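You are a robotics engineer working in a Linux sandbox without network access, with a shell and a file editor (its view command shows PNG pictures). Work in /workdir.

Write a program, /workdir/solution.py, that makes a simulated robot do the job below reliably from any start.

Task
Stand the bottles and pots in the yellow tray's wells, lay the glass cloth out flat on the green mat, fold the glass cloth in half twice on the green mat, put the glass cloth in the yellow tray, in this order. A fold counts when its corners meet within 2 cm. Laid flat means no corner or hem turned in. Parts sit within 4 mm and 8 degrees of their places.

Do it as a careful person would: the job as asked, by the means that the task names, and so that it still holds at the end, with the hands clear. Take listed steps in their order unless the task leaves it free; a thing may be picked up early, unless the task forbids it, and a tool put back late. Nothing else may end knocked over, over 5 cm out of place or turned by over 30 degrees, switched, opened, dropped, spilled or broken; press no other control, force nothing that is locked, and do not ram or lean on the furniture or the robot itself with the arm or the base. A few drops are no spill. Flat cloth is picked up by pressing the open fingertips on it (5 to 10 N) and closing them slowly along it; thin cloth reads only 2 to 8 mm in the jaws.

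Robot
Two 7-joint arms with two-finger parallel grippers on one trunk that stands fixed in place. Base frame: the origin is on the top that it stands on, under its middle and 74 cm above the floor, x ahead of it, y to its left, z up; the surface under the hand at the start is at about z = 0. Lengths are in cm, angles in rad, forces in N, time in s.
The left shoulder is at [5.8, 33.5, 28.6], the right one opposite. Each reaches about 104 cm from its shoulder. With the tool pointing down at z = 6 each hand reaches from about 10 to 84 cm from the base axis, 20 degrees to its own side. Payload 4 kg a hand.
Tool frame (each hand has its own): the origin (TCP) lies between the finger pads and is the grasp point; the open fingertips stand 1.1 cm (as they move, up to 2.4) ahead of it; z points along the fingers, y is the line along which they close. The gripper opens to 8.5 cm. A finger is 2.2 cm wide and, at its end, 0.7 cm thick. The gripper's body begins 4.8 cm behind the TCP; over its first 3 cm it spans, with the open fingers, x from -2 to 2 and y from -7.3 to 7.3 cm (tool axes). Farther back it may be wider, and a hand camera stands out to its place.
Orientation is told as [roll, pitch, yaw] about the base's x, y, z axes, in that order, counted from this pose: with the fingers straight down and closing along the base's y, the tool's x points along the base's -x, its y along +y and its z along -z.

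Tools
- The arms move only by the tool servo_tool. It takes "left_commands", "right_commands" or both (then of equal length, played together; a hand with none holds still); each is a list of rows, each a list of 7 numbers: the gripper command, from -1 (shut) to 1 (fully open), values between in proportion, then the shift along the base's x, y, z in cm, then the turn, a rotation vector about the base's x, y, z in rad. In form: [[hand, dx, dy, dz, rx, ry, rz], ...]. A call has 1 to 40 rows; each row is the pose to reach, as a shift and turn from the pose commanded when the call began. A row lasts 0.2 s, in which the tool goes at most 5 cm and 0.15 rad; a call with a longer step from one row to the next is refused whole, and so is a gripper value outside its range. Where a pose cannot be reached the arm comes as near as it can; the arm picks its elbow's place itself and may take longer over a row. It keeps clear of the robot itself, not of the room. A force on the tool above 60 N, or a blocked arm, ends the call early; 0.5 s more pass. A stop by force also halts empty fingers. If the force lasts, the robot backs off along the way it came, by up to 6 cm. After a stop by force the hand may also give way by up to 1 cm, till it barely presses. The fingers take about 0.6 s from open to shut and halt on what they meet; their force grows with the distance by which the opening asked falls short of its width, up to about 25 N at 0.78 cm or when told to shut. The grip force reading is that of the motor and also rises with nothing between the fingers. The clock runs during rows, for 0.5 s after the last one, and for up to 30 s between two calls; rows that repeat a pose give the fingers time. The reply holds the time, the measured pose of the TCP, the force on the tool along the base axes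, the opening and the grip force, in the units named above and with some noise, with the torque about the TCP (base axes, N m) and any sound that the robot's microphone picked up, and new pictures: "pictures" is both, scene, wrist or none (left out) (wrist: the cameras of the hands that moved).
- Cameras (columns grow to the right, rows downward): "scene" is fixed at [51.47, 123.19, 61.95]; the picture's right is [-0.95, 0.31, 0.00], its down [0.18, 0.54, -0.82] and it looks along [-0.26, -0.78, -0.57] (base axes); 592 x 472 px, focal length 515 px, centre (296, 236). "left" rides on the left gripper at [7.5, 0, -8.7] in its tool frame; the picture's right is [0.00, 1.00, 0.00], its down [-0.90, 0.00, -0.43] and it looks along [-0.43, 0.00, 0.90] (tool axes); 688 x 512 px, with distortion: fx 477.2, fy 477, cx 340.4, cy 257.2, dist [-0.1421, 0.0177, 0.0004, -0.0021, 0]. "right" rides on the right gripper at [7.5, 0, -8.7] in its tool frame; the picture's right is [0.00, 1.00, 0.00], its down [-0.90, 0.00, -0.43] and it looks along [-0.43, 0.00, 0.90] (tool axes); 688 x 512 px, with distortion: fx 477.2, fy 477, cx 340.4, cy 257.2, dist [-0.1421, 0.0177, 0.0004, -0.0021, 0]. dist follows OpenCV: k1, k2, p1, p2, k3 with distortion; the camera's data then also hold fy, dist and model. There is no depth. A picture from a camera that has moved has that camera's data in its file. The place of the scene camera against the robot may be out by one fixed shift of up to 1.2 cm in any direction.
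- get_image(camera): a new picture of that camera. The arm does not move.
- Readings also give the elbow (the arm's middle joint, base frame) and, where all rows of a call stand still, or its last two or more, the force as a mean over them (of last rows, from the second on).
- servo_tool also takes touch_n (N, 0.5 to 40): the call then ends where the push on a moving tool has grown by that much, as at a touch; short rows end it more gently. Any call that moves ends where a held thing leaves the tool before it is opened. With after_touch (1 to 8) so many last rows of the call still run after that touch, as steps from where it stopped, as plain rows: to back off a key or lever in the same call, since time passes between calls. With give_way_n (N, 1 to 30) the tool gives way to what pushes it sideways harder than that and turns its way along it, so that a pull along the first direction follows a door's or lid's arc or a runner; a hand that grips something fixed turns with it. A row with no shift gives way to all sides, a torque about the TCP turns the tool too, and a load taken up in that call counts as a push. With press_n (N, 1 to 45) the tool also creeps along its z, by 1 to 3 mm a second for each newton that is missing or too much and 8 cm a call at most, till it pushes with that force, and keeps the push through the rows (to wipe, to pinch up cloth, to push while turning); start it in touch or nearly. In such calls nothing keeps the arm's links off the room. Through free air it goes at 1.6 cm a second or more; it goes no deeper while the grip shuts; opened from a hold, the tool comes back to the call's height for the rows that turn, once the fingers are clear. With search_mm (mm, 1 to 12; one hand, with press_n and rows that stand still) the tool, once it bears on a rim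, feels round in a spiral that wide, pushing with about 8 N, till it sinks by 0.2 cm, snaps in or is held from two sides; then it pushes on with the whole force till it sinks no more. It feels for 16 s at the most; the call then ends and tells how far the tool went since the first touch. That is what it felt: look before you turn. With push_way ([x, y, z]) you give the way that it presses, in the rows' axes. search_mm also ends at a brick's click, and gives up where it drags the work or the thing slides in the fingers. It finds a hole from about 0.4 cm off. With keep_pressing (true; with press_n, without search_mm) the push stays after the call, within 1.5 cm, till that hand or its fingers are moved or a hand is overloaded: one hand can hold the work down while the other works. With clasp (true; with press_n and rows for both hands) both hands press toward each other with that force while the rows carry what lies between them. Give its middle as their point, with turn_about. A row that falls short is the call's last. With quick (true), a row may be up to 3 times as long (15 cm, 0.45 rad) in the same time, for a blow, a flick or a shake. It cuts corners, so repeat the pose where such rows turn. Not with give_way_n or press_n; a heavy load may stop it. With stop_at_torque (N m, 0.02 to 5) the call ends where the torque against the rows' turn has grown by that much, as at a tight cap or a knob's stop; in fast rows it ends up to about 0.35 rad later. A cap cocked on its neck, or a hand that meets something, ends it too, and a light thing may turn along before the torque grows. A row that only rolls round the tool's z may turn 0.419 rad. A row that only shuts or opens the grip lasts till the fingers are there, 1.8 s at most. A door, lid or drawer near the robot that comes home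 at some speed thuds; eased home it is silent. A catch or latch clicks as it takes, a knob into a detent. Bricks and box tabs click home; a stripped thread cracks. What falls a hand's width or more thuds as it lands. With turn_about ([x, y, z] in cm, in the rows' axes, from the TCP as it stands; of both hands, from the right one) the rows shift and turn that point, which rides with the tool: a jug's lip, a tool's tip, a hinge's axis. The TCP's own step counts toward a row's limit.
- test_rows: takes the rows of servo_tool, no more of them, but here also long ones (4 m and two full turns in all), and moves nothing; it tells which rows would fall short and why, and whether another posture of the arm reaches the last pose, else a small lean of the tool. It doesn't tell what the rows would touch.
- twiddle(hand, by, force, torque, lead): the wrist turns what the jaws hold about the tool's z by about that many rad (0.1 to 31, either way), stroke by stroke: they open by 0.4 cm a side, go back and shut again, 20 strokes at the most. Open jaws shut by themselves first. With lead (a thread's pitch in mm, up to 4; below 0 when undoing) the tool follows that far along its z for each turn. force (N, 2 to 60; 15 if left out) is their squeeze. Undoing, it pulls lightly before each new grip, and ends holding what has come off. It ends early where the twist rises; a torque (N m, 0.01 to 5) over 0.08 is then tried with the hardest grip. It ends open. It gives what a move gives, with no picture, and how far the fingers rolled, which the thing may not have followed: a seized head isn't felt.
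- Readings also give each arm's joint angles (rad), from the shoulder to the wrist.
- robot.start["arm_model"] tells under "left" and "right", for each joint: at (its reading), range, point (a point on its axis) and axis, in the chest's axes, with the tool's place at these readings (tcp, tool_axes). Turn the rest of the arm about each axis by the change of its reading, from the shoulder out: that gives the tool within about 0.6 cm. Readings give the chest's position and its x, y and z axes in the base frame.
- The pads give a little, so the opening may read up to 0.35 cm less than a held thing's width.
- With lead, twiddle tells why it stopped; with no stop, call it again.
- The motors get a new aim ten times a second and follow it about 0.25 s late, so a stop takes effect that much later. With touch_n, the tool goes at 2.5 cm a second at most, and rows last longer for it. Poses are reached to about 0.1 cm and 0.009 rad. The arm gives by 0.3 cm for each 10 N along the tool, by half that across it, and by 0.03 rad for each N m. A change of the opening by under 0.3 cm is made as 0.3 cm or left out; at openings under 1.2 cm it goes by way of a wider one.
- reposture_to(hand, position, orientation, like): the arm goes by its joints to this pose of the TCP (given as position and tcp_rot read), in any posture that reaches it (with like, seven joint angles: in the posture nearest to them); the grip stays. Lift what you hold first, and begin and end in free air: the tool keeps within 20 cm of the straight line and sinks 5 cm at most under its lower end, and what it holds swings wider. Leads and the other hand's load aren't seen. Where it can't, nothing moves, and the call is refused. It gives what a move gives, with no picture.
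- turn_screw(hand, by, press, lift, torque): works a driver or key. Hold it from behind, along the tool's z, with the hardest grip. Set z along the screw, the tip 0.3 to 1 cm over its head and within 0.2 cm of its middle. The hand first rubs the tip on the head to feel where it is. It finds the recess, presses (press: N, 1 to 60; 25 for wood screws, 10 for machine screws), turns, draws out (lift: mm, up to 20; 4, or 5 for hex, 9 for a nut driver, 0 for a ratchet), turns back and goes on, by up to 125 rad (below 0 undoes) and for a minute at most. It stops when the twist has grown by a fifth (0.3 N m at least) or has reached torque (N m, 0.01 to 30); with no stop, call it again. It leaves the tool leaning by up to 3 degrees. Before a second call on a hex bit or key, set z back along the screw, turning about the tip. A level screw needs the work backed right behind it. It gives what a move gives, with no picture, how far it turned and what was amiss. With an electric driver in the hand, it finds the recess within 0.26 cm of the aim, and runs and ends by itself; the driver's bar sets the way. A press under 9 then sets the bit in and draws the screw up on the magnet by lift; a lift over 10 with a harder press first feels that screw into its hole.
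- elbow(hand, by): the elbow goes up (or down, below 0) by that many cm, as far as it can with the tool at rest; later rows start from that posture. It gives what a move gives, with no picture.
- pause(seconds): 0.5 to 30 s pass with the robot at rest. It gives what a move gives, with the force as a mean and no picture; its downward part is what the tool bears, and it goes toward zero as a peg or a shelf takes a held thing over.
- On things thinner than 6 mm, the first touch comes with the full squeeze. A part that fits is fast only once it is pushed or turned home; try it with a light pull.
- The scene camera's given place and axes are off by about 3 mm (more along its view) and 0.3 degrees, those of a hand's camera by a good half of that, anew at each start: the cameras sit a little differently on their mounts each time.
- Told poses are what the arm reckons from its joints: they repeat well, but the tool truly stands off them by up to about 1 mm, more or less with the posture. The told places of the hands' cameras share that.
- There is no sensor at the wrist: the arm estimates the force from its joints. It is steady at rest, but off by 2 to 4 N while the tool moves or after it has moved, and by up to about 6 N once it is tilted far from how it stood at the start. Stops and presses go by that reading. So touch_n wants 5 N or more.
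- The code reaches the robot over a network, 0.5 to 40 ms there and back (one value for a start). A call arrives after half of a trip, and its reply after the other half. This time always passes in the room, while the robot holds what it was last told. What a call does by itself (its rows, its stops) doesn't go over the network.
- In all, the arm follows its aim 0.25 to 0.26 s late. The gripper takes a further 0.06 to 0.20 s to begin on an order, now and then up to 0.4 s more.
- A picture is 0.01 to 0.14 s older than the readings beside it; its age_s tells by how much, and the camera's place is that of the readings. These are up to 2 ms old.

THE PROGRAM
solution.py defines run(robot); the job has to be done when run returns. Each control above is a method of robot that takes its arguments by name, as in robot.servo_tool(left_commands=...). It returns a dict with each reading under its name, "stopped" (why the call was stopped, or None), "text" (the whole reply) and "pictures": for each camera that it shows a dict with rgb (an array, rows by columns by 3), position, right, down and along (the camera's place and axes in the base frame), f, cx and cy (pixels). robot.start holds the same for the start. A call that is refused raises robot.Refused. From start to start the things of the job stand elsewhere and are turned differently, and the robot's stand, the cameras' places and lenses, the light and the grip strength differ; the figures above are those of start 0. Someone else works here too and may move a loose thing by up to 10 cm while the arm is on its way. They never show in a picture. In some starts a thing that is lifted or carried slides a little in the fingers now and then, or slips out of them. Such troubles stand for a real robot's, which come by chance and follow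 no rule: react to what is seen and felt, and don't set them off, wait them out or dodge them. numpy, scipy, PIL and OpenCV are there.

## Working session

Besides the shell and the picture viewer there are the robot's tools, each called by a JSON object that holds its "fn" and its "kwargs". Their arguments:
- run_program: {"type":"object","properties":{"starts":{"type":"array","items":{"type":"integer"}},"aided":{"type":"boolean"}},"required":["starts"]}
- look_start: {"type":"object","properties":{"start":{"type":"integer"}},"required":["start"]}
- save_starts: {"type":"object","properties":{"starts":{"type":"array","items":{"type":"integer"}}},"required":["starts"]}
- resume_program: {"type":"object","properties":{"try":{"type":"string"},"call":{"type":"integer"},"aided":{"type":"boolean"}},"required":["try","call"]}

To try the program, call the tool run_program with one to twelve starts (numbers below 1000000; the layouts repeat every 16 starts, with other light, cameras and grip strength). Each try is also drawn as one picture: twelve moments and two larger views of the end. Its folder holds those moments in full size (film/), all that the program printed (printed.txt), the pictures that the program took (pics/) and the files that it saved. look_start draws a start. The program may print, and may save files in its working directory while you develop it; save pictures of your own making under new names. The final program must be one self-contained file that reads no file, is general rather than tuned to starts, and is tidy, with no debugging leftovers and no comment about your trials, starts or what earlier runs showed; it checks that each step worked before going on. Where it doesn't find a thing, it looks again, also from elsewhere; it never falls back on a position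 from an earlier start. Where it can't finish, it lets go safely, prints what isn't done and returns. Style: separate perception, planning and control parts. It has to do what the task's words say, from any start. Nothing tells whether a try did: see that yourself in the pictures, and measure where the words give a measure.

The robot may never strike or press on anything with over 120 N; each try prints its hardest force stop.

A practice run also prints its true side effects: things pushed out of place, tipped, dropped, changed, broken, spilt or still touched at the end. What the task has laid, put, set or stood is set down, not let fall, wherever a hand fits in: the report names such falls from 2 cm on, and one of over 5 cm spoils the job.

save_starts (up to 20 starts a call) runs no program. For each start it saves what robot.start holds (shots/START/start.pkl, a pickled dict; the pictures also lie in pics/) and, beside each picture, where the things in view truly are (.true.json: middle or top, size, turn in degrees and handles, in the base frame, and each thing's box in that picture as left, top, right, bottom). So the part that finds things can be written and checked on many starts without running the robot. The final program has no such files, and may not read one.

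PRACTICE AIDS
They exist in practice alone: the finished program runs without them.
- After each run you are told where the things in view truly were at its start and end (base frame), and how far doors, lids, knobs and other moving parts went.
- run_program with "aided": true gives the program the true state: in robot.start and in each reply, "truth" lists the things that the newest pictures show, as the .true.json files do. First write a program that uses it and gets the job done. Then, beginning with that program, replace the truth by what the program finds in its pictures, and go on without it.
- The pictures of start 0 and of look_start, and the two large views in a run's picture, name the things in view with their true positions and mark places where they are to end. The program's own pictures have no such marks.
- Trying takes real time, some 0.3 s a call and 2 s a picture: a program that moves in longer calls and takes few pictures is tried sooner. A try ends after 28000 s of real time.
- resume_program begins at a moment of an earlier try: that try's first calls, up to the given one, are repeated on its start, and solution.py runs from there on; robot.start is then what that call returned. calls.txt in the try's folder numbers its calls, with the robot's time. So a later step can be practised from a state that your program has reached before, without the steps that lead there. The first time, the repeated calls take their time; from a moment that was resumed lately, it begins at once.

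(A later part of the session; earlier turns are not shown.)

```bash
cd /workdir; cp -r src old/src_071; cat dev/build.sh; wc -l src/*; cat src/70_job_containers.py
```

```text
#!/bin/bash
cd /workdir
if [ -z "$1" ]; then cat src/*.py > solution.py; else cat src/*.py dev/harness.py dev/xlib.py dev/$1.py > solution.py; fi
cat src/*.py > dev/sol.py
python3 -m py_compile solution.py && python3 dev/fake.py | grep -v '\[\]$' | grep -v "\['STEP', 'yaw'\]" | cut -c1-200; date
    74 src/10_head.py
   127 src/20_geometry.py
   319 src/30_perception.py
   108 src/35_cloth_perception.py
   324 src/40_planning.py
   508 src/50_cloth_planning.py
   164 src/60_control.py
   254 src/70_job_containers.py
   277 src/80_job_cloth.py
    38 src/90_run.py
  2193 total
# ======================================================================================
# The job: looking round
# ======================================================================================

class Scout:
    """Finds the things on the bench with the left hand's camera, and keeps the room up to date."""

    def __init__(self, rig):
        self.rig, self.room = rig, rig.room
        self.packed = set()

    def overview(self, xy, height=52.0, slant=0.4, yaw=np.pi):
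        """A picture of the bench round xy."""
        self.park('right')
        arm = self.rig.arms['left']
        poses = [camera_over(np.asarray(xy, float), height - lower, yaw + aside, slant + steeper)
                 for lower in (0, 6, 12) for steeper in (0, -0.15, 0.15, -0.3) for aside in (0, 0.5, -0.5)]
        for pose in poses:
            joints = arm.posture(pose)
            if joints is not None and self.room.clearance(arm.balls(joints, OPEN)) > 4:
                self.rig.travel('left', pose)
                return self.rig.look('left')
        raise Trouble(f'no view of {np.round(xy)}')

    def park(self, hand):
        """Takes a hand out to its own side; the other one goes first if it bars the way."""
        rig, other, poses = self.rig, HANDS[hand == HANDS[0]], self.room.parking
        if norm(rig.aim[hand][0] - poses[hand][0]) > 1:
            rig.rise(hand)
            rig.rise(other)
            if not rig.way_is_clear(hand, poses[hand]) and rig.way_is_clear(other, poses[other]):
                rig.travel(other, poses[other])
            rig.travel(hand, poses[hand])

    def find_the_mat(self):
        base = self.rig.arms['left'].base
        for offset in ((20, 5), (20, 25), (20, -15), (30, 5)):
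            view = self.overview(base + offset, 58, 0.3)
            self.room.mat = find_mat(view)
            if self.room.mat is not None:
                self.room.bench_edge = find_bench_edge(view, self.room.mat)
                self.room.board_votes += board_votes(view, self.room.mat)
                return
        raise Trouble('the green mat is not to be seen')

    def search_spots(self, first):
        """Places to look at: the one nearest to the likely place, then all along the bench."""
        spots = [(-5, 32), (-10, -34), (-2, 0), (-13, 38), (-14, -26), (5, 42), (3, -45), (-20, -42), (-20, 28)]
        return sorted(self.room.mat.to_base(spots), key=lambda spot: norm(spot - first))

    def survey(self, xy):
        """Takes over what an overview shows; gives the names of the things found."""
        view, room, found = self.overview(xy), self.room, set()
        room.board_votes += board_votes(view, room.mat)
        if len(self.packed) < len(CONTAINERS):
            room.cloth = find_cloth(view, room.cloth_ground, xy) or room.cloth
        tray = find_tray(view)
        if tray is not None:
            room.tray = tray
            found.add('tray')
        for kind in CONTAINERS:
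            xy = None if kind in self.packed else find_standing(view, kind, room.on_bench, room.cloth)
            if xy is not None:
                room.standing[kind] = at(xy, room.surface(xy))
                found.add(kind.name)
            elif kind in self.packed:
                room.standing[kind] = room.well_foot(kind)
        return found

    def find_the_tray(self):
        guess = self.room.tray.origin if self.room.tray else self.room.mat.to_base((-5, 32))
        if not any('tray' in self.survey(spot) for spot in self.search_spots(guess)):
            raise Trouble('the yellow tray is not to be seen')

    def check_wells(self):
        """Looks down into the tray, and takes over which containers stand in their wells."""
        self.find_the_tray()
        tray = self.room.tray
        view = self.overview(tray.to_base((CONTAINERS[0].well_at[0], 0)), 36, 0.2)
        caps = {kind: find_cap(view, kind, self.room.well_foot(kind)[:2], TRAY_FLOOR) for kind in CONTAINERS}
        self.packed = {kind for kind, xy in caps.items() if xy is not None and norm(xy - self.room.well_foot(kind)[:2]) < 0.7}

    def find_container(self, kind):
        guess = self.room.standing.pop(kind, at(self.room.mat.to_base((-10, -34))))[:2]
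        if not any(kind.name in self.survey(spot) for spot in self.search_spots(guess)):
            raise Trouble(f'the {kind.name} is not to be seen')

    def bare_spots(self, near):
        return [at(spot, self.room.surface(spot)) for spot in find_bare_spots(self.overview(near), near, self.room.on_bench)]

    def look_round(self):
        self.find_the_mat()
        self.calibrate()
        self.find_the_mat()
        return True

    def calibrate(self):
        """Finds how the left camera sits on its mount, from three views of the wells."""
        self.find_the_tray()
        tray = self.room.tray
        middle = tray.to_base((CONTAINERS[0].well_at[0], 0))
        views = [self.overview(middle - [3, 0], 58, 0.28)]
        for yaw in (tray.yaw + np.pi, tray.yaw):
            self.rig.travel('left', (at(middle + 2.5 * direction(yaw), 13.0), hand_axes(yaw)))
            views.append(self.rig.look('left'))
        result = mount_error_from(views, tray)
        if result is None:
            raise Trouble('the wells did not show clearly')
        self.rig.mount_error['left'] = self.rig.mount_error['left'] + result[0]
        self.room.tray = result[1]


# ======================================================================================
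# The job: bottles and pots
# ======================================================================================

class Packer:
    """Stands the containers in their wells."""

    def __init__(self, scout):
        self.scout, self.rig, self.room = scout, scout.rig, scout.room
        self.attempts = dict.fromkeys(CONTAINERS, 0)
        self.tray_in_doubt = False
        self.taken = None   # from the grip until it is let go: the hand, the container, and the poses of its way

    def holds(self, hand, kind):
        return abs(self.rig.opening(hand) - kind.grip_width + 0.15) < 0.5

    def check_hold(self, hand, kind):
        if not self.holds(hand, kind):
            raise Trouble(f'the {kind.name} is not in the hand')

    def take(self, hand, kind, hold, opening):
        rig, foot = self.rig, self.room.standing[kind]
        self.room.tried_holds.append((foot[:2], hold))
        rig.travel(hand, backed(holding_pose(kind, foot, hold), 11.0), opening)
        for back in (kind.height - kind.grip_height + 2.6 + kind.radius * abs(np.sin(hold.lean)), 0.0):
            xy = find_cap(rig.look(hand, foot + kind.height * UP), kind, foot[:2], foot[2])
            if xy is None:
                raise Trouble(f'the {kind.name} is no longer where it stood')
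            foot = self.room.standing[kind] = at(xy, foot[2])
            pose = backed(holding_pose(kind, foot, hold), back)
            rig.move({hand: [backed(pose, (pose[0] - rig.aim[hand][0]) @ pose[1][:, 2])]})
            rig.move({hand: [pose]}, speed=10, **({} if back else {'touch_n': 10}))
        rig.fingers([hand], [kind.grip_width + 0.6, kind.grip_width - 1.2, kind.grip_width - 1.2])
        self.taken = hand, kind, [pose]
        self.check_hold(hand, kind)

    def carry(self, hand, kind, take, goal, put):
        way = plan_carry(self.room, hand, kind, self.room.standing[kind], take, goal, put)
        if way is None:
            raise Trouble(f'no way to carry the {kind.name}')
        self.taken[2].extend(way)
        self.rig.move({hand: way[:1]}, speed=10)
        self.rig.move({hand: way[1:]}, speed=15)
        self.check_hold(hand, kind)

    def let_go(self, hand, kind, foot):
        self.rig.fingers([hand], [kind.grip_width + 1.2] * 2)
        self.room.standing[kind], self.taken = foot, None
        self.rig.move({hand: [backed(self.rig.aim[hand], kind.height - kind.grip_height + 6)]}, speed=12)

    def set_down(self, hand, kind, pose):
        self.rig.try_move({hand: [raised(pose, -0.1)]}, speed=4, touch_n=5)
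        self.let_go(hand, kind, at(pose[0], self.room.surface(pose[0])))

    def insert(self, kind, put):
        """Looks at the well and lowers the held container into it; feels for it if it meets the rim."""
        rig, self.tray_in_doubt = self.rig, True
        expected = self.room.well_foot(kind)[:2]
        xy = find_well(rig.look('left'), kind, expected)
        if xy is None:
            raise Trouble(f'the well of the {kind.name} is no longer where it was')
        well, depth = at(xy, TRAY_FLOOR), TRAY_TOP - TRAY_FLOOR
        seated = holding_pose(kind, well, put)
        rig.move({'left': [(at(seated[0], rig.aim['left'][0][2]), seated[1]), raised(seated, depth + 1.5)]}, speed=10)
        rig.try_move({'left': [raised(seated, -0.1)]}, speed=2.5, touch_n=6)
        sunk = seated[0][2] + 0.75 * depth   # this leaves room for a container that has slid in the fingers
        on_rim = rig.pose('left')[0][2] > sunk
        if on_rim:
            rig.fingers(['left'], [rig.asked['left']] * 3, press_n=8, search_mm=4, push_way=[0, 0, -1])
        self.check_hold('left', kind)
        if rig.pose('left')[0][2] > sunk:
            raise Trouble(f'the {kind.name} did not find its well')
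        self.let_go('left', kind, well)
        self.tray_in_doubt = on_rim or norm(xy - expected) > 0.4

    def put_back(self, hand, kind, way):
        """Takes a held container back the way it came, and stands it down."""
        rig = self.rig
        position, axes = rig.aim[hand]
        back = [raised(pose, 1.5) for pose in way[np.argmin([norm(pose[0] - position) for pose in way])::-1]]
        if rig.try_move({hand: [(at(position, back[0][0][2]), axes)] + back}, speed=12):
            self.set_down(hand, kind, way[0])
        else:
            self.set_down(hand, kind, (at(rig.aim[hand][0], way[0][0][2]), rig.aim[hand][1]))

    def recover(self):
        """Leaves both hands empty and lifted."""
        taken, self.taken = self.taken, None
        if taken and self.holds(*taken[:2]):
            self.put_back(*taken)
        elif taken:
            self.rig.fingers(taken[:1], [taken[1].grip_width + 1.2] * 2)
        for hand in HANDS:
            if self.rig.aim[hand][0][2] < 12:
                self.rig.try_move({hand: [backed(self.rig.aim[hand], 6)]}, speed=10)
            self.rig.rise(hand)

    def bring_out(self, kind):
        """Moves a container out of a tight place, with whichever hand gets at it."""
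        foot = self.room.standing[kind]
        spots = self.scout.bare_spots(self.room.mat.to_base((5, -18 if foot[1] < self.room.mat.origin[1] else 12)))
        spots = [spot for spot in spots if 24 < norm(spot[:2] - self.rig.arms['left'].base) < 60]
        for hand in HANDS[::-1]:
            for spot in [spot for spot in spots if norm(spot[:2] - self.rig.arms[hand].base) < 68][:2]:
                plan = plan_holds(self.room, hand, kind, foot, spot)
                if plan is not None:
                    take, put, opening = plan
                    if hand == 'right':
                        self.scout.park('left')
                    self.take(hand, kind, take, opening)
                    self.carry(hand, kind, take, spot, put)
                    return self.set_down(hand, kind, holding_pose(kind, spot, put))
        raise Trouble(f'no room to take the {kind.name}')

    def advance(self):
        """Works on the next container that is not in its well. Tells whether all are seen to be in."""
        if len(self.scout.packed) == len(CONTAINERS):
            self.scout.check_wells()
            return len(self.scout.packed) == len(CONTAINERS)
        kind = min((kind for kind in CONTAINERS if kind not in self.scout.packed), key=self.attempts.get)
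        self.attempts[kind] += 1
        self.pack(kind)
        return False

    def pack(self, kind):
        """Stands a container in its well, or first brings it out of a place from which that cannot be
        done or keeps failing."""
        room = self.room
        if self.tray_in_doubt:
            self.scout.find_the_tray()
        self.scout.find_container(kind)
        plan = self.attempts[kind] % 5 and plan_holds(room, 'left', kind, room.standing[kind], room.well_foot(kind))
        if not plan:
            return self.bring_out(kind)
        take, put, opening = plan
        self.take('left', kind, take, opening)
        self.carry('left', kind, take, room.well_foot(kind), put)
        del room.standing[kind]
        self.insert(kind, put)
        self.scout.packed.add(kind)
```

```bash
cd /workdir; ls runs/071_start64 | head -80; grep -n "TROUBLE" runs/071_start*/log.txt | cut -c1-220
```

```text
calls.txt
film
film.png
log.txt
pics
printed.txt
solution.py
v001.pkl
v002.pkl
v003.pkl
v004.pkl
v005.pkl
v006.pkl
v007.pkl
v008.pkl
v009.pkl
v010.pkl
v011.pkl
v012.pkl
v013.pkl
v014.pkl
v015.pkl
v016.pkl
v017.pkl
v018.pkl
v019.pkl
v020.pkl
v021.pkl
v022.pkl
v023.pkl
v024.pkl
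v025.pkl
v026.pkl
v027.pkl
v028.pkl
v029.pkl
v030.pkl
v031.pkl
v032.pkl
v033.pkl
v034.pkl
v035.pkl
v036.pkl
v037.pkl
v038.pkl
v039.pkl
v040.pkl
v041.pkl
v042.pkl
v043.pkl
v044.pkl
v045.pkl
v046.pkl
v047.pkl
v048.pkl
v049.pkl
v050.pkl
v051.pkl
v052.pkl
v053.pkl
v054.pkl
v055.pkl
v056.pkl
v057.pkl
v058.pkl
v059.pkl
v060.pkl
v061.pkl
v062.pkl
v063.pkl
v064.pkl
v065.pkl
v066.pkl
v067.pkl
v068.pkl
v069.pkl
v070.pkl
v071.pkl
v072.pkl
v073.pkl
runs/071_start59/log.txt:7:[ 33 72/101] take TROUBLE the resin bottle is no longer where it stood
runs/071_start59/log.txt:8:[ 33 72/101] TROUBLE the resin bottle is no longer where it stood; looking again
runs/071_start60/log.txt:21:[ 97 175/188] take TROUBLE the gel coat pot is no longer where it stood
runs/071_start60/log.txt:22:[ 97 175/188] TROUBLE the gel coat pot is no longer where it stood; looking again
runs/071_start60/log.txt:27:[113 196/225] TROUBLE a hand did not get there (stopped in row 4 (left hand): the held thing left the tool; the commanded pose is now the measured one); looking again
runs/071_start60/log.txt:38:[150 260/296] look_closely TROUBLE the cloth is no longer where it lay
runs/071_start60/log.txt:39:[150 260/296] TROUBLE the cloth is no longer where it lay; looking again
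runs/071_start60/log.txt:64:[213 396/713] TROUBLE the cloth is not in the fingers; looking again
runs/071_start60/log.txt:112:[369 754/1662] TROUBLE the right arm found no way; looking again
runs/071_start61/log.txt:9:[ 38 73/98] TROUBLE a hand did not get there (stopped in row 8 (left hand): the held thing left the tool; the commanded pose is now the measured one); looking again
runs/071_start61/log.txt:163:[535 1126/3124] TROUBLE the right arm found no way; looking again
runs/071_start63/log.txt:43:[159 312/538] TROUBLE the cloth is not in the fingers; looking again
runs/071_start63/log.txt:203:[631 1298/3433] TROUBLE a hand did not get there (out of reach); looking again
runs/071_start64/log.txt:9:[ 43 105/148] insert TROUBLE the resin bottle did not find its well
runs/071_start64/log.txt:10:[ 43 105/148] TROUBLE the resin bottle did not find its well; looking again
runs/071_start64/log.txt:27:[112 235/309] insert TROUBLE a hand did not get there (stopped in row 4 (left hand): the held thing left the tool; the commanded pose is now the measured one)
runs/071_start64/log.txt:28:[112 235/309] TROUBLE a hand did not get there (stopped in row 4 (left hand): the held thing left the tool; the commanded pose is now the measured one); looking again
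runs/071_start64/log.txt:44:[163 339/497] TROUBLE the gel coat pot is not to be seen; looking again
runs/071_start64/log.txt:54:[184 387/583] TROUBLE the gel coat pot is not to be seen; looking again
runs/071_start64/log.txt:64:[205 436/678] TROUBLE the gel coat pot is not to be seen; looking again
runs/071_start64/log.txt:74:[226 532/941] TROUBLE the gel coat pot is not to be seen; looking again
runs/071_start64/log.txt:84:[247 595/1094] TROUBLE the gel coat pot is not to be seen; looking again
runs/071_start64/log.txt:94:[268 658/1224] TROUBLE the gel coat pot is not to be seen; looking again
runs/071_start64/log.txt:104:[289 717/1334] TROUBLE the gel coat pot is not to be seen; looking again
runs/071_start64/log.txt:114:[310 765/1419] TROUBLE the gel coat pot is not to be seen; looking again
runs/071_start65/log.txt:24:[108 208/262] TROUBLE a hand did not get there (stopped in row 8 (left hand): the held thing left the tool; the commanded pose is now the measured one); looking again
runs/071_start65/log.txt:30:[127 238/297] TROUBLE a hand did not get there (stopped in row 3 (left hand): the held thing left the tool; the commanded pose is now the measured one); looking again
runs/071_start65/log.txt:112:[380 854/2187] TROUBLE a hand did not get there (stopped in row 16 (right hand): the force on the tool passed its limit at 60 N (the readings are from after the stop); the commanded pose is n
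runs/071_start66/log.txt:18:[ 81 157/177] TROUBLE a hand did not get there (stopped in row 39 (left hand): the held thing left the tool; the commanded pose is now the measured one); looking again
runs/071_start66/log.txt:147:[460 1009/2971] TROUBLE a hand did not get there (out of reach); looking again
runs/071_start67/log.txt:56:[207 431/918] TROUBLE the cloth is not in the fingers; looking again
runs/071_start68/log.txt:21:[ 97 193/241] take TROUBLE the gel coat pot is no longer where it stood
runs/071_start68/log.txt:22:[ 97 193/241] TROUBLE the gel coat pot is no longer where it stood; looking again
runs/071_start69/log.txt:18:[ 80 146/176] TROUBLE a hand did not get there (stopped in row 25 (left hand): the held thing left the tool; the commanded pose is now the measured one); looking again
runs/071_start70/log.txt:10:[ 42 94/122] insert TROUBLE the resin bottle did not find its well
runs/071_start70/log.txt:11:[ 42 94/122] TROUBLE the resin bottle did not find its well; looking again
runs/071_start70/log.txt:52:[188 381/626] TROUBLE the cloth is not in the fingers; looking again
runs/071_start70/log.txt:191:[595 1298/3482] TROUBLE the right arm found no way; looking again
```

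```bash
cd /workdir; for r in 06 07; do grep -c "held thing left" runs/${r}*_start*/log.txt 2>/dev/null | grep -v ":0"; done; echo; sed -n 1,45p runs/071_start64/log.txt | cut -c1-260; sed -n 105,145p runs/071_start64/calls.txt | cut -c1-200
```

```text
runs/061_start5/log.txt:2
runs/062_start5/log.txt:2
runs/063_start14/log.txt:1
runs/063_start16/log.txt:1
runs/063_start19/log.txt:3
runs/063_start20/log.txt:4
runs/063_start21/log.txt:2
runs/063_start26/log.txt:1
runs/063_start28/log.txt:1
runs/063_start29/log.txt:3
runs/063_start31/log.txt:2
runs/068_start32/log.txt:6
runs/068_start33/log.txt:2
runs/068_start35/log.txt:2
runs/068_start36/log.txt:1
runs/068_start37/log.txt:6
runs/068_start38/log.txt:1
runs/068_start40/log.txt:2
runs/068_start41/log.txt:4
runs/068_start42/log.txt:13
runs/068_start43/log.txt:4
runs/069_start42/log.txt:5
runs/070_start44/log.txt:2
runs/070_start46/log.txt:1
runs/070_start47/log.txt:2
runs/070_start48/log.txt:5
runs/070_start49/log.txt:2
runs/070_start50/log.txt:1
runs/070_start52/log.txt:1
runs/070_start53/log.txt:6
runs/070_start56/log.txt:3
runs/070_start58/log.txt:2
runs/071_start59/log.txt:2
runs/071_start60/log.txt:2
runs/071_start61/log.txt:2
runs/071_start62/log.txt:1
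runs/071_start63/log.txt:5
runs/071_start64/log.txt:3
runs/071_start65/log.txt:5
runs/071_start66/log.txt:5
runs/071_start67/log.txt:2
runs/071_start69/log.txt:2
runs/071_start70/log.txt:2

[  7 14/14] find_mat () -> F([23.62 43.26] -0.002) 
[  9 18/21] find_tray () -> F([28.57 77.6 ] -0.000) 
[ 20 37/52] mount_error_from (F([28.57 77.6 ] -0.000)) -> ([-0.03  0.14  0.12 -0.   -0.    0.  ], F([28.44 77.42] -0.001)) 
[ 24 46/63] find_mat () -> F([23.48 42.95] 0.000) 
[ 27 52/73] find_tray () -> None 
[ 27 52/88] plan_holds (left, resin bottle, [ 4.36 13.59  0.  ], [17.63 69.53  0.4 ]) -> ((2.88, -0.45), (4.45, -0.45), 7.20) 
[ 36 72/104] take (left, resin bottle, (2.88, -0.45), 7.20) -> None (4.12, array([ 4.76, 13.57,  5.62]), [([4.3, 13.6, 4.1], 0)])
[ 42 88/121]   . servo_tool stopped in row 6 (left hand): the force on the tool changed by as much as was asked; the comman  [17.79, 70.07, 7.57] [38.02, -45.0, 29.98]
[ 43 105/148] insert TROUBLE the resin bottle did not find its well
[ 43 105/148] TROUBLE the resin bottle did not find its well; looking again
[ 46 118/161]   . servo_tool stopped in row 1 (left hand): the force on the tool changed by as much as was asked; the comman  [4.78, 13.46, 7.5] [38.02, -45.0, 29.98]
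[ 48 121/163] put_back (left, resin bottle, (([ 4.73 13.47  5.57], arr), ([ 4.73 13.47  7.07], arr), ([ 5.88 13.09  7.07], arr), ([ 7.08 12.78  8.57], arr), ([ 8.31 12.54 10.07], arr), ([ 9.57 12.38 11.07], arr))) -> None (5.44, array([ 8.98, 12.42, 16.31]), [
[ 54 132/173] find_tray () -> F([28.83 76.87] -0.047) 
[ 56 139/185] find_tray () -> None 
[ 56 139/191] plan_holds (left, hardener bottle, [ 0.59 56.73  0.  ], [17.9  74.38  0.4 ]) -> ((3.36, -0.25), (4.40, -0.25), 5.60) 
[ 65 157/204] take (left, hardener bottle, (3.36, -0.25), 5.60) -> None (2.59, array([ 0.87, 56.81,  4.93]), [([0.7, 56.8, 3.3], 0)])
[ 70 165/213]   . servo_tool stopped in row 8 (left hand): the force on the tool changed by as much as was asked; the comman  [18.01, 74.64, 5.33] [38.02, -45.0, 29.98]
[ 72 168/216] insert (hardener bottle, (4.40, -0.25)) -> None (3.84, array([18.66, 76.72, 13.98]), [([18.1, 74.5, 3.7], 0)])
[ 77 176/227] find_tray () -> None 
[ 77 176/230] plan_holds (left, pigment pot, [11.64 15.84  0.  ], [18.11 78.88  0.4 ]) -> ((2.57, -0.25), (4.40, -0.25), 6.40) 
[ 86 190/246] take (left, pigment pot, (2.57, -0.25), 6.40) -> None (3.36, array([11.85, 15.75,  4.89]), [([11.6, 15.8, 2.1], 0)])
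[ 94 208/275] insert (pigment pot, (4.40, -0.25)) -> None (4.6, array([18.81, 80.79, 11.46]), [([18.3, 79.0, 2.5], 0)])
[ 98 214/283] find_tray () -> None 
[ 98 214/285] plan_holds (left, gel coat pot, [ 5.44 73.09  0.  ], [18.38 84.67  0.4 ]) -> ((4.67, 0.00), (4.40, 0.00), 8.20) 
[108 230/302] take (left, gel coat pot, (4.67, 0.00), 8.20) -> None (5.08, array([ 5.51, 73.06,  4.64]), [([5.6, 73.2, 2.4], 0)])
[112 235/309]   . servo_tool stopped in row 4 (left hand): the held thing left the tool; the commanded pose is now the measu stopped in row 4 (left hand): the held thing left the tool; the commanded pose is now the measured one [18.47, 84.72, 8.8] [38.02, -44.
[112 235/309] insert TROUBLE a hand did not get there (stopped in row 4 (left hand): the held thing left the tool; the commanded pose is now the measured one)
[112 235/309] TROUBLE a hand did not get there (stopped in row 4 (left hand): the held thing left the tool; the commanded pose is now the measured one); looking again
[119 244/319] find_tray () -> F([28.85 76.88] -0.045) 
[123 256/333] find_tray () -> None 
[123 256/340] plan_holds (left, resin bottle, [ 4.34 13.49  0.  ], [17.7  69.47  0.4 ]) -> ((2.83, -0.45), (4.41, -0.45), 7.20) 
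[132 274/364] take (left, resin bottle, (2.83, -0.45), 7.20) -> None (4.15, array([ 4.79, 13.4 ,  5.61]), [([4.3, 13.5, 4.1], 0)])
[138 289/399]   . servo_tool stopped in row 8 (left hand): the force on the tool changed by as much as was asked; the comman  [17.86, 69.96, 6.01] [38.02, -45.0, 29.98]
[140 292/403] insert (resin bottle, (4.41, -0.45)) -> None (5.44, array([19.06, 74.  , 14.9 ]), [([17.8, 69.6, 4.5], 0)])
[146 302/421] find_tray () -> None 
[148 305/428] find_tray () -> None 
[150 309/436] find_tray () -> None 
[152 313/444] find_tray () -> None 
[155 320/457] find_tray () -> None 
[157 326/470] find_tray () -> None 
[159 331/478] find_tray () -> F([28.83 76.83] -0.044) 
[161 335/487] find_tray () -> F([28.83 76.86] -0.044) 
[163 339/496] find_tray () -> F([28.83 76.87] -0.046) 
[163 339/497] TROUBLE the gel coat pot is not to be seen; looking again
[167 351/513] find_tray () -> None 
105 225.9 s get_image
106 226.8 s servo_tool
107 228.7 s servo_tool
108 230.3 s servo_tool
109 231.1 s servo_tool
110 233.4 s servo_tool
111 233.5 s get_image
112 234.9 s servo_tool
113 236.0 s servo_tool
114 237.1 s servo_tool
115 238.1 s servo_tool
116 239.7 s servo_tool
117 242.8 s reposture_to
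118 244.0 s servo_tool
119 244.0 s get_image
120 250.2 s servo_tool
121 253.2 s reposture_to
122 256.2 s reposture_to
123 256.2 s get_image
124 264.8 s reposture_to
125 265.7 s servo_tool
126 265.7 s get_image
127 266.6 s servo_tool
128 267.6 s servo_tool
129 267.6 s get_image
130 268.4 s servo_tool
131 271.9 s servo_tool
132 273.6 s servo_tool
133 274.6 s servo_tool
134 283.2 s servo_tool
135 285.5 s servo_tool
136 285.5 s get_image
137 286.9 s servo_tool
138 289.4 s servo_tool
139 290.5 s servo_tool
140 292.0 s servo_tool
141 293.0 s servo_tool
142 294.9 s servo_tool
143 297.6 s reposture_to
144 300.4 s reposture_to
145 301.6 s servo_tool
```

```bash
cd /workdir; cat src/10_head.py; cat src/90_run.py; cat src/60_control.py
```

```text
"""Packs the hull repair kit.

The bottles and pots go into the yellow tray's wells; the glass cloth is spread on the green mat,
folded in half twice and laid in the tray.

Parts: the kit's measures, geometry, perception, planning, control, and the job that joins them.
Lengths are in cm, angles in rad, places in the robot's base frame. A pose is (position, axes).
"""
from collections import namedtuple
from contextlib import suppress
from dataclasses import dataclass
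from itertools import permutations, product

import cv2
import numpy as np
from scipy.ndimage import gaussian_filter1d
from scipy.optimize import least_squares
from scipy.spatial.distance import cdist
from scipy.spatial.transform import Rotation

# ======================================================================================
# The kit and the hands
# ======================================================================================

HANDS = ('left', 'right')
OPEN = 8.5
FINGER_HALF_WIDTH = 1.1
FINGER_END = 0.7
CAMERA_MOUNT = np.array([7.5, 0.0, -8.7])
CAMERA_PITCH = np.arctan2(0.43, 0.903)

MAT_SIDE = 41.6
MAT_TOP = 0.3
CLOTH_SIDE = 31.2
FOLDED_SIZES = ((31.5, 31.5), (15.8, 31.7), (15.9, 16.0))   # of the outline, by the number of folds

# The wall stands so far behind the mat's middle, and the instruction board leans back before it.
WALL_BEHIND_MAT = 43.0
BOARD_WIDTH, BOARD_HEIGHT, BOARD_SLOPE = 42.0, 26.5, 0.94

# The tray's own x runs from its wells toward its recess.
TRAY_SIZE = np.array([28.8, 21.6])
TRAY_TOP = 2.4
TRAY_FLOOR = 0.4
RECESS_AT = np.array([3.6, 0.0])
RECESS_SIDE = 19.6


@dataclass(frozen=True)
class Container:
    name: str
    radius: float        # of the body
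    shoulder: float      # height at which the body ends
    cap_radius: float
    height: float
    grip_height: float   # where the pads take it
    grip_width: float
    hue: tuple           # log(red / green) and log(blue / green) of the body, less those of white
    well_at: tuple       # in the tray's own frame
    well_radius: float


CONTAINERS = (
    Container('resin bottle', 2.1, 6.0, 1.3, 8.2, 4.4, 4.2, (0.74, -1.13), (-10.8, -7.9), 2.25),
    Container('hardener bottle', 1.3, 4.8, 0.9, 6.5, 3.6, 2.6, (1.38, -0.32), (-10.8, -3.0), 1.45),
    Container('pigment pot', 1.6, 3.1, 1.7, 4.1, 3.6, 3.4, (0.52, 0.8), (-10.8, 1.5), 1.75),
    Container('gel coat pot', 2.5, 3.6, 2.6, 4.7, 3.9, 5.2, (-0.45, 0.68), (-10.8, 7.3), 2.65),
)


class Trouble(Exception):
    """A step did not work out; the caller looks again and tries anew."""




# ======================================================================================
# The job as a whole
# ======================================================================================

def persist(step, recover, tries):
    """Repeats a step till it tells that it is done. It gives up early where the same trouble keeps coming."""
    troubles = []
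    for _ in range(tries):
        try:
            if step():
                return True
            troubles = []
        except Trouble as trouble:
            print(f'{trouble}; looking again')
            troubles.append(str(trouble))
            try:
                recover()
            except Trouble as another:
                print(another)
        if troubles and troubles.count(troubles[-1]) == 8:
            break
    return False


def run(robot):
    scout = Scout(Rig(robot))
    packer, folder = Packer(scout), Folder(scout)
    stages = [('finding the mat and the tray', scout.look_round, 4),
              ('standing the bottles and pots in their wells', packer.advance, 24),
              ('spreading, folding and stowing the cloth', folder.advance, 90),
              ('checking the wells once more', packer.advance, 8)]
    for done, (_, step, tries) in enumerate(stages):
        if not persist(step, packer.recover, tries):
            print('not done:', '; '.join(stage[0] for stage in stages[done:]))
            return
    print('done')
# ======================================================================================
# Control
# ======================================================================================

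ROW_TIME = 0.2


def grip_command(opening):
    return float(np.clip(2 * opening / OPEN - 1, -1, 1))


class Rig:
    """The robot: moves in absolute poses, and pictures with the robot's own parts masked."""

    def __init__(self, robot):
        self.robot, self.state = robot, robot.start
        self.arms = {hand: Arm(robot.start, hand) for hand in HANDS}
        self.room = Room(self.arms)
        self.aim = {hand: self.pose(hand) for hand in HANDS}
        self.asked = {hand: 0.0 if self.opening(hand) < 1 else self.opening(hand) for hand in HANDS}
        self.mount_error = {hand: np.zeros(6) for hand in HANDS}
        self.mat_colour = dict.fromkeys(HANDS, USUAL_MAT_COLOUR)

    def pose(self, hand):
        axes = Rotation.from_euler('xyz', self.state[hand + '_tcp_rot']).as_matrix() @ FINGERS_DOWN
        return np.array(self.state[hand + '_position'], float), axes

    def joints(self, hand):
        return np.array(self.state[hand + '_joint angles'], float)

    def opening(self, hand):
        return float(self.state[hand + '_opening'])

    def look(self, hand, target=None):
        """A picture in which the robot is masked, but for the parts that lie beyond the target."""
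        view = View(self.robot.get_image(camera=hand)['pictures'][hand], self.mount_error[hand])
        view.hide(placed(finger_balls(self.opening(hand)) + [0, 0, 0, 0.2], self.pose(hand)))
        for name, arm in self.arms.items():
            view.hide(arm.column_balls(), np.inf if target is None else norm(target - view.eye))
            view.hide(arm.link_balls(self.joints(name)) if name == hand else arm.balls(self.joints(name), self.opening(name)))
        green = view.green_colour()
        if green is not None:
            self.mat_colour[hand] = green
        view.balance(self.mat_colour[hand])
        return view

    def send(self, rows, **options):
        """One call: rows is {hand: [(pose, opening), ...]}. Tells whether it ran to its end."""
        commands = {hand + '_commands': [[grip_command(opening), *map(float, pose[0] - self.aim[hand][0]),
                                          *map(float, turn_between(self.aim[hand][1], pose[1]))]
                                         for pose, opening in steps] for hand, steps in rows.items()}
        try:
            self.state = self.robot.servo_tool(**commands, **options)
        except self.robot.Refused as why:
            raise Trouble(f'a move was refused ({why})')
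        arrived = not self.state['stopped']
        for hand, steps in rows.items():
            goal, self.asked[hand] = steps[-1]
            position, axes = self.pose(hand)
            miss = norm(position - goal[0])
            if 'press_n' not in options and (miss > 0.8 or norm(turn_between(axes, goal[1])) > 0.06):
                arrived = False
            self.aim[hand] = goal if arrived and miss < 0.15 else (position, axes)
        return arrived

    def play(self, rows, **options):
        """Any number of rows, in as many calls as they need."""
        while len(next(iter(rows.values()))):
            count = min(40, *[sum(np.cumprod([norm(turn_between(self.aim[hand][1], pose[1])) < 2.6 for pose, _ in steps]))
                              for hand, steps in rows.items()])
            if not self.send({hand: steps[:count] for hand, steps in rows.items()}, **options):
                return False
            rows = {hand: steps[count:] for hand, steps in rows.items()}
        return True

    def try_move(self, paths, speed=20.0, opening=None, **options):
        """Moves each hand through its poses, all hands in step. Tells whether they arrived."""
        rows, now = {hand: [] for hand in paths}, dict(self.aim)
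        for goals in zip(*paths.values()):
            legs = {hand: (now[hand], goal) for hand, goal in zip(paths, goals)}
            count = max(len(between(*leg, speed * ROW_TIME, 0.13)) for leg in legs.values())
            for hand, (start, goal) in legs.items():
                rows[hand] += [(blend(start, goal, share), self.asked[hand] if opening is None else opening)
                               for share in np.arange(1, count + 1) / count]
                now[hand] = goal
        return self.play(rows, **options)

    def move(self, paths, speed=20.0, opening=None, **options):
        if not self.try_move(paths, speed, opening, **options):
            raise Trouble(f'a hand did not get there ({self.state["stopped"] or "out of reach"})')

    def shift(self, hands, by, speed=20.0, opening=None):
        self.move({hand: [(self.aim[hand][0] + by, self.aim[hand][1])] for hand in hands}, speed, opening)

    def fingers(self, hands, openings, **options):
        """Takes the fingers through the openings, one to a row, with the hands at rest."""
        return self.send({hand: [(self.aim[hand], opening) for opening in openings] for hand in hands}, **options)

    def ease(self, goals, opening):
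        """Takes the hands to their nearby goals and the fingers to the opening, in step."""
        shares = np.r_[np.linspace(0, 1, 9)[1:], 1, 1]
        return self.send({hand: [(blend(self.aim[hand], goal, s), (1 - s) * self.asked[hand] + s * opening) for s in shares]
                          for hand, goal in goals.items()})

    def rise(self, hand, opening=None):
        if self.aim[hand][0][2] < SAFE_HEIGHT - 1:
            self.try_move({hand: [at_safe_height(self.aim[hand])]}, opening=opening)

    def roll(self, hand, by):
        """A quick start on a swing that turns the wrist far, as far as the elbow keeps clear."""
        position, axes = self.aim[hand]
        for share in (1.0, 0.6):
            poses = [(position, axes @ turn(UP, step)) for step in np.linspace(0, share * by, 2 + int(abs(share * by) / 0.21))[1:]]
            if self.room.postures_along(hand, poses, self.joints(hand)):
                with suppress(Trouble):
                    self.play({hand: [(pose, self.asked[hand]) for pose in poses]})
                return

    def swing_is_clear(self, hand, start, end):
        other = HANDS[hand == HANDS[0]]
        return self.room.swing_is_clear(hand, start, end, self.arms[other].balls(self.joints(other), self.opening(other)))

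    def way_is_clear(self, hand, pose):
        joints = self.arms[hand].posture(at_safe_height(pose))
        return joints is not None and self.swing_is_clear(hand, self.joints(hand), joints)

    def reposture(self, hand, joints):
        """One leg of a swing; by plain rows where the robot finds no way of its own."""
        arm, now = self.arms[hand], self.joints(hand)
        position, axes = arm.forward(joints)[0]
        angles = Rotation.from_matrix(axes @ FINGERS_DOWN).as_euler('xyz')
        try:
            self.state = self.robot.reposture_to(hand=hand, position=position.tolist(), orientation=angles.tolist(), like=joints.tolist())
            self.aim[hand] = self.pose(hand)
        except self.robot.Refused:
            if self.swing_is_clear(hand, now, joints):
                self.try_move({hand: [arm.forward(step)[0] for step in np.linspace(now, joints, 9)[1:]]})
        if norm(self.aim[hand][0] - position) > 1:
            raise Trouble(f'the {hand} arm found no way')

    def swing(self, hand, joints):
        """Goes straight to a posture, in legs that keep the tool near a straight line."""
        arm, now = self.arms[hand], self.joints(hand)
        rolled = np.r_[now[:6], joints[6]]
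        if abs(joints[6] - now[6]) > 1 and self.swing_is_clear(hand, now, rolled) and self.swing_is_clear(hand, rolled, joints):
            self.roll(hand, (joints[6] - now[6]) * np.sign(arm.pivots[6] @ arm.tool[1][:, 2]))
        for step in np.linspace(self.joints(hand), joints, 2 + int(np.abs(joints - now)[:6].max() / 1.2))[1:]:
            self.reposture(hand, step)

    def travel(self, hand, pose, opening=OPEN, joints=None):
        """Takes a hand up, over by its joints, and down to the pose. With no opening it keeps its grip."""
        high = at_safe_height(pose)
        joints = self.arms[hand].posture(high) if joints is None else joints
        if joints is None:
            raise Trouble(f'the {hand} arm cannot reach {np.round(pose[0])}')
        self.rise(hand)
        if not self.swing_is_clear(hand, self.joints(hand), joints):
            for end in (self.joints(hand), joints):
                self.swing(hand, np.r_[0.6 * end[0], 0.25, 0, 1.4, 0, 1.2, end[6]])
        self.swing(hand, joints)
        if pose[0][2] < high[0][2] or (opening is not None and abs(self.opening(hand) - opening) > 0.3):
            self.move({hand: [pose]}, opening=opening)
```

```bash
cd /workdir; ls runs/071_start64/pics | head -60; sed -n 1,60p dev/harness.py; cat dev/xlib.py | head -60
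```

```text
000_left.json
000_left.png
000_right.json
000_right.png
000_scene.json
000_scene.png
009_left.json
009_left.png
012_left.json
012_left.png
015_left.json
015_left.png
018_left.json
018_left.png
026_left.json
026_left.png
031_left.json
031_left.png
035_left.json
035_left.png
039_left.json
039_left.png
042_left.json
042_left.png
051_left.json
051_left.png
070_left.json
070_left.png
073_left.json
073_left.png
077_left.json
077_left.png
080_left.json
080_left.png
087_left.json
087_left.png
098_left.json
098_left.png
101_left.json
101_left.png
104_left.json
104_left.png
113_left.json
113_left.png
122_left.json
122_left.png
126_left.json
126_left.png
130_left.json
130_left.png
136_left.json
136_left.png
145_left.json
145_left.png
150_left.json
150_left.png
154_left.json
154_left.png
157_left.json
157_left.png

# ---------------------------------------------------------------- development harness
import builtins as _bi, time as _time, traceback as _tb, pickle as _pk
np.set_printoptions(precision=2, suppress=True, linewidth=200)
_LOG = open('log.txt', 'a'); _T0 = _time.time(); _S = {'t': 0, 'n': 0, 'truth': {}, 'k': 0}
def log(*a):
    _bi.print('[%3d %.0f/%.0f]' % (_S['n'], _S['t'], _time.time() - _T0), *a, file=_LOG, flush=True)
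_ARM = {'left': {'at': [-0.42132, 0.4482, 0.39008, 1.32279, -0.16773, 1.40237, -2.33717], 'range': [[-3.05433, 3.05433], [-2.19911, 2.19911], [-3.05433, 3.05433], [0.03491, 2.53073], [-3.05433, 3.05433], [-2.04204, 2.04204], [-3.05433, 3.05433]], 'point': [[6.0, 33.0, -12.83], [5.78, 33.49, 0.0], [13.84, 37.8, 18.96], [22.6, 41.08, 37.82], [37.29, 55.44, 34.23], [44.55, 62.95, 32.46], [44.56, 62.94, 15.71]], 'axis': [[0.0, 0.0, -1.0], [-0.409, 0.9125, 0.0], [0.3954, 0.1772, 0.9012], [-0.6909, 0.7039, 0.1648], [0.6837, 0.7103, -0.1672], [-0.7204, 0.6935, 0.0002], [0.0001, 0.0004, -1.0]], 'slides': [False, False, False, False, False, False, False], 'tcp': [44.56, 62.95, 1.51], 'tool_axes': [[-1.0, 0.0001, -0.0001], [0.0001, 1.0, 0.0004], [0.0001, 0.0004, -1.0]]}, 'right': {'at': [0.8861, 0.40108, 0.05637, 1.23325, -0.02129, 1.50639, 2.30872], 'range': [[-3.05433, 3.05433], [-2.19911, 2.19911], [-3.05433, 3.05433], [0.03491, 2.53073], [-3.05433, 3.05433], [-2.04204, 2.04204], [-3.05433, 3.05433]], 'point': [[6.0, -33.0, -12.83], [6.42, -33.34, 0.0], [12.11, -27.38, 19.37], [16.83, -20.59, 38.73], [30.35, -4.77, 37.4], [37.45, 3.06, 36.73], [37.47, 3.08, 19.99]], 'axis': [[0.0, 0.0, 1.0], [-0.7746, 0.6325, 0.0], [-0.2469, -0.3024, -0.9206], [-0.7405, 0.6717, -0.022], [-0.6715, -0.7383, 0.063], [-0.7398, 0.6728, -0.0008], [-0.0016, -0.0005, 1.0]], 'slides': [False, False, False, False, False, False, False], 'tcp': [37.49, 3.09, 5.78], 'tool_axes': [[-1.0, 0.0002, -0.0016], [0.0002, 1.0, 0.0005], [0.0016, 0.0005, -1.0]]}}
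class Spy:
    def __init__(self, robot):
        self.r = robot; self.start = robot.start; self.Refused = robot.Refused
        self.note(robot.start)
        _S['key'] = round(truth('hardener bottle').get('centre', [0, 0])[1] * 10)
        self.resumed = robot.start.get('time', 0) > 1
        if 'arm_model' not in self.start: self.start = dict(self.start, arm_model=_ARM)
    def note(self, r):
        _S['t'] = r.get('time', _S['t'])
        if 'left_joint angles' in r: _S['joints'] = r['left_joint angles'], r['right_joint angles']
        if isinstance(r.get('truth'), list):
            for t in r['truth']:
                _S['truth'][t['name'] + ('_top' if 'top' in t else '')] = t
    def __getattr__(self, name):
        def call(**kw):
            try:
                r = getattr(self.r, name)(**kw)
            except self.r.Refused as e:
                log('REFUSED', name, e, kw if name != 'servo_tool' else '', _S.get('joints')); raise
            if name != 'test_rows': _S['n'] += 1
            self.note(r)
            extra = [l for l in r['text'].split('\n') if any(w in l for w in ('reach', 'sound', 'heard', 'left the', 'search', 'felt', 'slid', 'slip', 'leant'))]
            if min(r.get('left_elbow', [0])[0], r.get('right_elbow', [0])[0]) < -9: log('ELBOW', name, r['left_elbow'], r['right_elbow'], r['left_position'])
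            if r.get('stopped') or extra:
                log('  .', name, str(r.get('stopped'))[:95], ' | '.join(extra)[:200], r.get('left_position'), r.get('right_position'))
            return r
        return call
def truth(name):
    return _S['truth'].get(name, {})
def _short(v):
    if isinstance(v, Container): return v.name
    if isinstance(v, Frame): return 'F(%s %.3f)' % (v.origin, v.yaw)
    if isinstance(v, View): return 'view'
    if callable(v): return 'f'
    if isinstance(v, Cloth): return 'cloth'
    if isinstance(v, np.ndarray): return str(v) if v.size < 9 else 'arr'
    if isinstance(v, (float, np.floating)): return '%.2f' % v
    if isinstance(v, (tuple, list, set)): return '(' + ', '.join(_short(x) for x in list(v)[:6]) + ')'
    if isinstance(v, dict): return '{' + ', '.join('%s: %s' % (_short(k), _short(x)) for k, x in v.items()) + '}'
    return str(v)[:100]
def trace(owner, name, skip=0, after=None):
    f = owner[name] if isinstance(owner, dict) else getattr(owner, name)
    def g(*a, **k):
        try:
            r = f(*a, **k)
        except Trouble as e:
            log(name, 'TROUBLE', e); raise
        log(name, _short(a[skip:]), '->', _short(r), after(a, r) if after else '')
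        return r
    if isinstance(owner, dict): owner[name] = g
    else: setattr(owner, name, g)
_look = Rig.look
def corners(rig, tag='', hand='left'):
    rig.look(hand)
    c = np.array(truth('glass cloth')['own_corners'])
    log('SNAP', 'v%d' % _S['k'], tag or '-', rig.opening(hand), ' '.join('(%.1f,%.1f,%.1f)' % tuple(p) for p in c))
    return c
def scene(rig, tag):
    cv2.imwrite('scene_%s.png' % tag, rig.robot.get_image(camera='scene')['pictures']['scene']['rgb'][..., ::-1])
def do_cloth(folder, n, strict=False):
    if strict: folder.spread = lambda cloth: 1 / 0
    for k in range(n):
        try:
            if folder.advance(): log('DONE'); return
        except Trouble as e:
            log('TROUBLE', e)
    folder.look_at_cloth()
def variant(n, name='q'):
    import random
    try:
        p = '/workdir/dev/queue_' + name
        k = len(open(p).read()); open(p, 'a').write('x'); log('NOTE queue', k)
    except Exception as e:
        k = random.SystemRandom().randrange(n); log('NOTE random', k, e)
    return k % n
def side_camera(rig, xy=(36, 5), yaw=np.pi / 2, z=12):
    axes = np.column_stack([UP, np.cross(at(direction(yaw)), UP), at(direction(yaw))])
    rig.travel('right', (at(xy, z), axes))
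def state(rig, tag, hand='right'):
    rig.look(hand); c = np.array(truth('glass cloth')['own_corners'])
    log('SNAP', 'v%d' % _S['k'], tag, '%.2f' % rig.opening('left'), 'gap %.1f' % gaps()[0][-1], ' '.join('(%.1f,%.1f,%.1f)' % tuple(p) for p in c))
def filmed(f, every):
    follow = f.follow
    def g(paths, speed):
        n = len(next(iter(paths.values())))
        marks = sorted(set([int(round(s * n)) for s in every] + [0, n]))
        for a, b in zip(marks, marks[1:]):
            follow({h: p[a:b] for h, p in paths.items()}, speed); state(f.rig, 'way%d' % b)
    f.follow = g
def tb(rig, tag, T, hand='right'):
    rig.look(hand); c = np.array(truth('glass cloth')['own_corners']); B = [i for i in range(4) if i not in T]
    log('SNAP', 'v%d' % _S['k'], tag, 'gap %.1f' % gaps()[0][-1], 'T-B', c[T].mean(0) - c[B].mean(0), 'pairs %.1f %.1f' % (norm(c[T[0]] - c[T[1]]), norm(c[B[0]] - c[B[1]])), ' '.join('(%.1f,%.1f,%.1f)' % tuple(p) for p in c))
MATS = {0: (23.5, 43), 1: (23.5, 38), 5: (23.5, 38), 8: (23.5, 33), 10: (18.5, 38)}
def begin(robot):
    scout = resumed(robot, MATS.get(START % 16, (23.5, 43)), (0, 0.1, -0.1)); f = Folder(scout)
    return f, f.rig, f.room
def cs(): return np.array(truth('glass cloth')['own_corners'])
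def both(rig, tag): state(rig, tag, 'left'); state(rig, tag, 'right')
def watcher(rig, xy=(52, 13), a=2.05, z=6):
    rig.travel('right', (at(xy, z), np.column_stack([UP, np.cross(at(direction(a)), UP), at(direction(a))])))
def aimed(u, elevation, side=1):
    """fingers along heading u and down by elevation; camera to the left (side 1) or right of u"""
    z = at(direction(u) * np.cos(elevation), -np.sin(elevation)); x = side * at(left_of(direction(u)))
    return np.column_stack([x, np.cross(z, x), z])
def tips_at(spot, axes, opening=0.0): return np.asarray(spot, float) - fingertip_reach(opening) * axes[:, 2], axes
def slerp(a, b, s): return Rotation.from_rotvec(s * turn_between(a, b)).as_matrix() @ a
def swivel(f, pivot, press_at, closing, angle, opening=6.0, force=4):
    rig, room = f.rig, f.room
    _, grip, hold = min(pinch_holds(room, 'left', [Grip(press_at, closing, opening, 0.0, None)]), key=lambda o: o[0] + abs(wrist_twist(room.arms['left'], press_at, o[2].yaw + angle / 2)) * 0.1)
    down = pinching_pose(room, grip, hold)
    rig.travel('left', raised(down, 4), opening); rig.try_move({'left': [raised(down, 0.6)]}, speed=5, touch_n=8)
    p, a = rig.aim['left']; c = at(pivot, p[2])
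```

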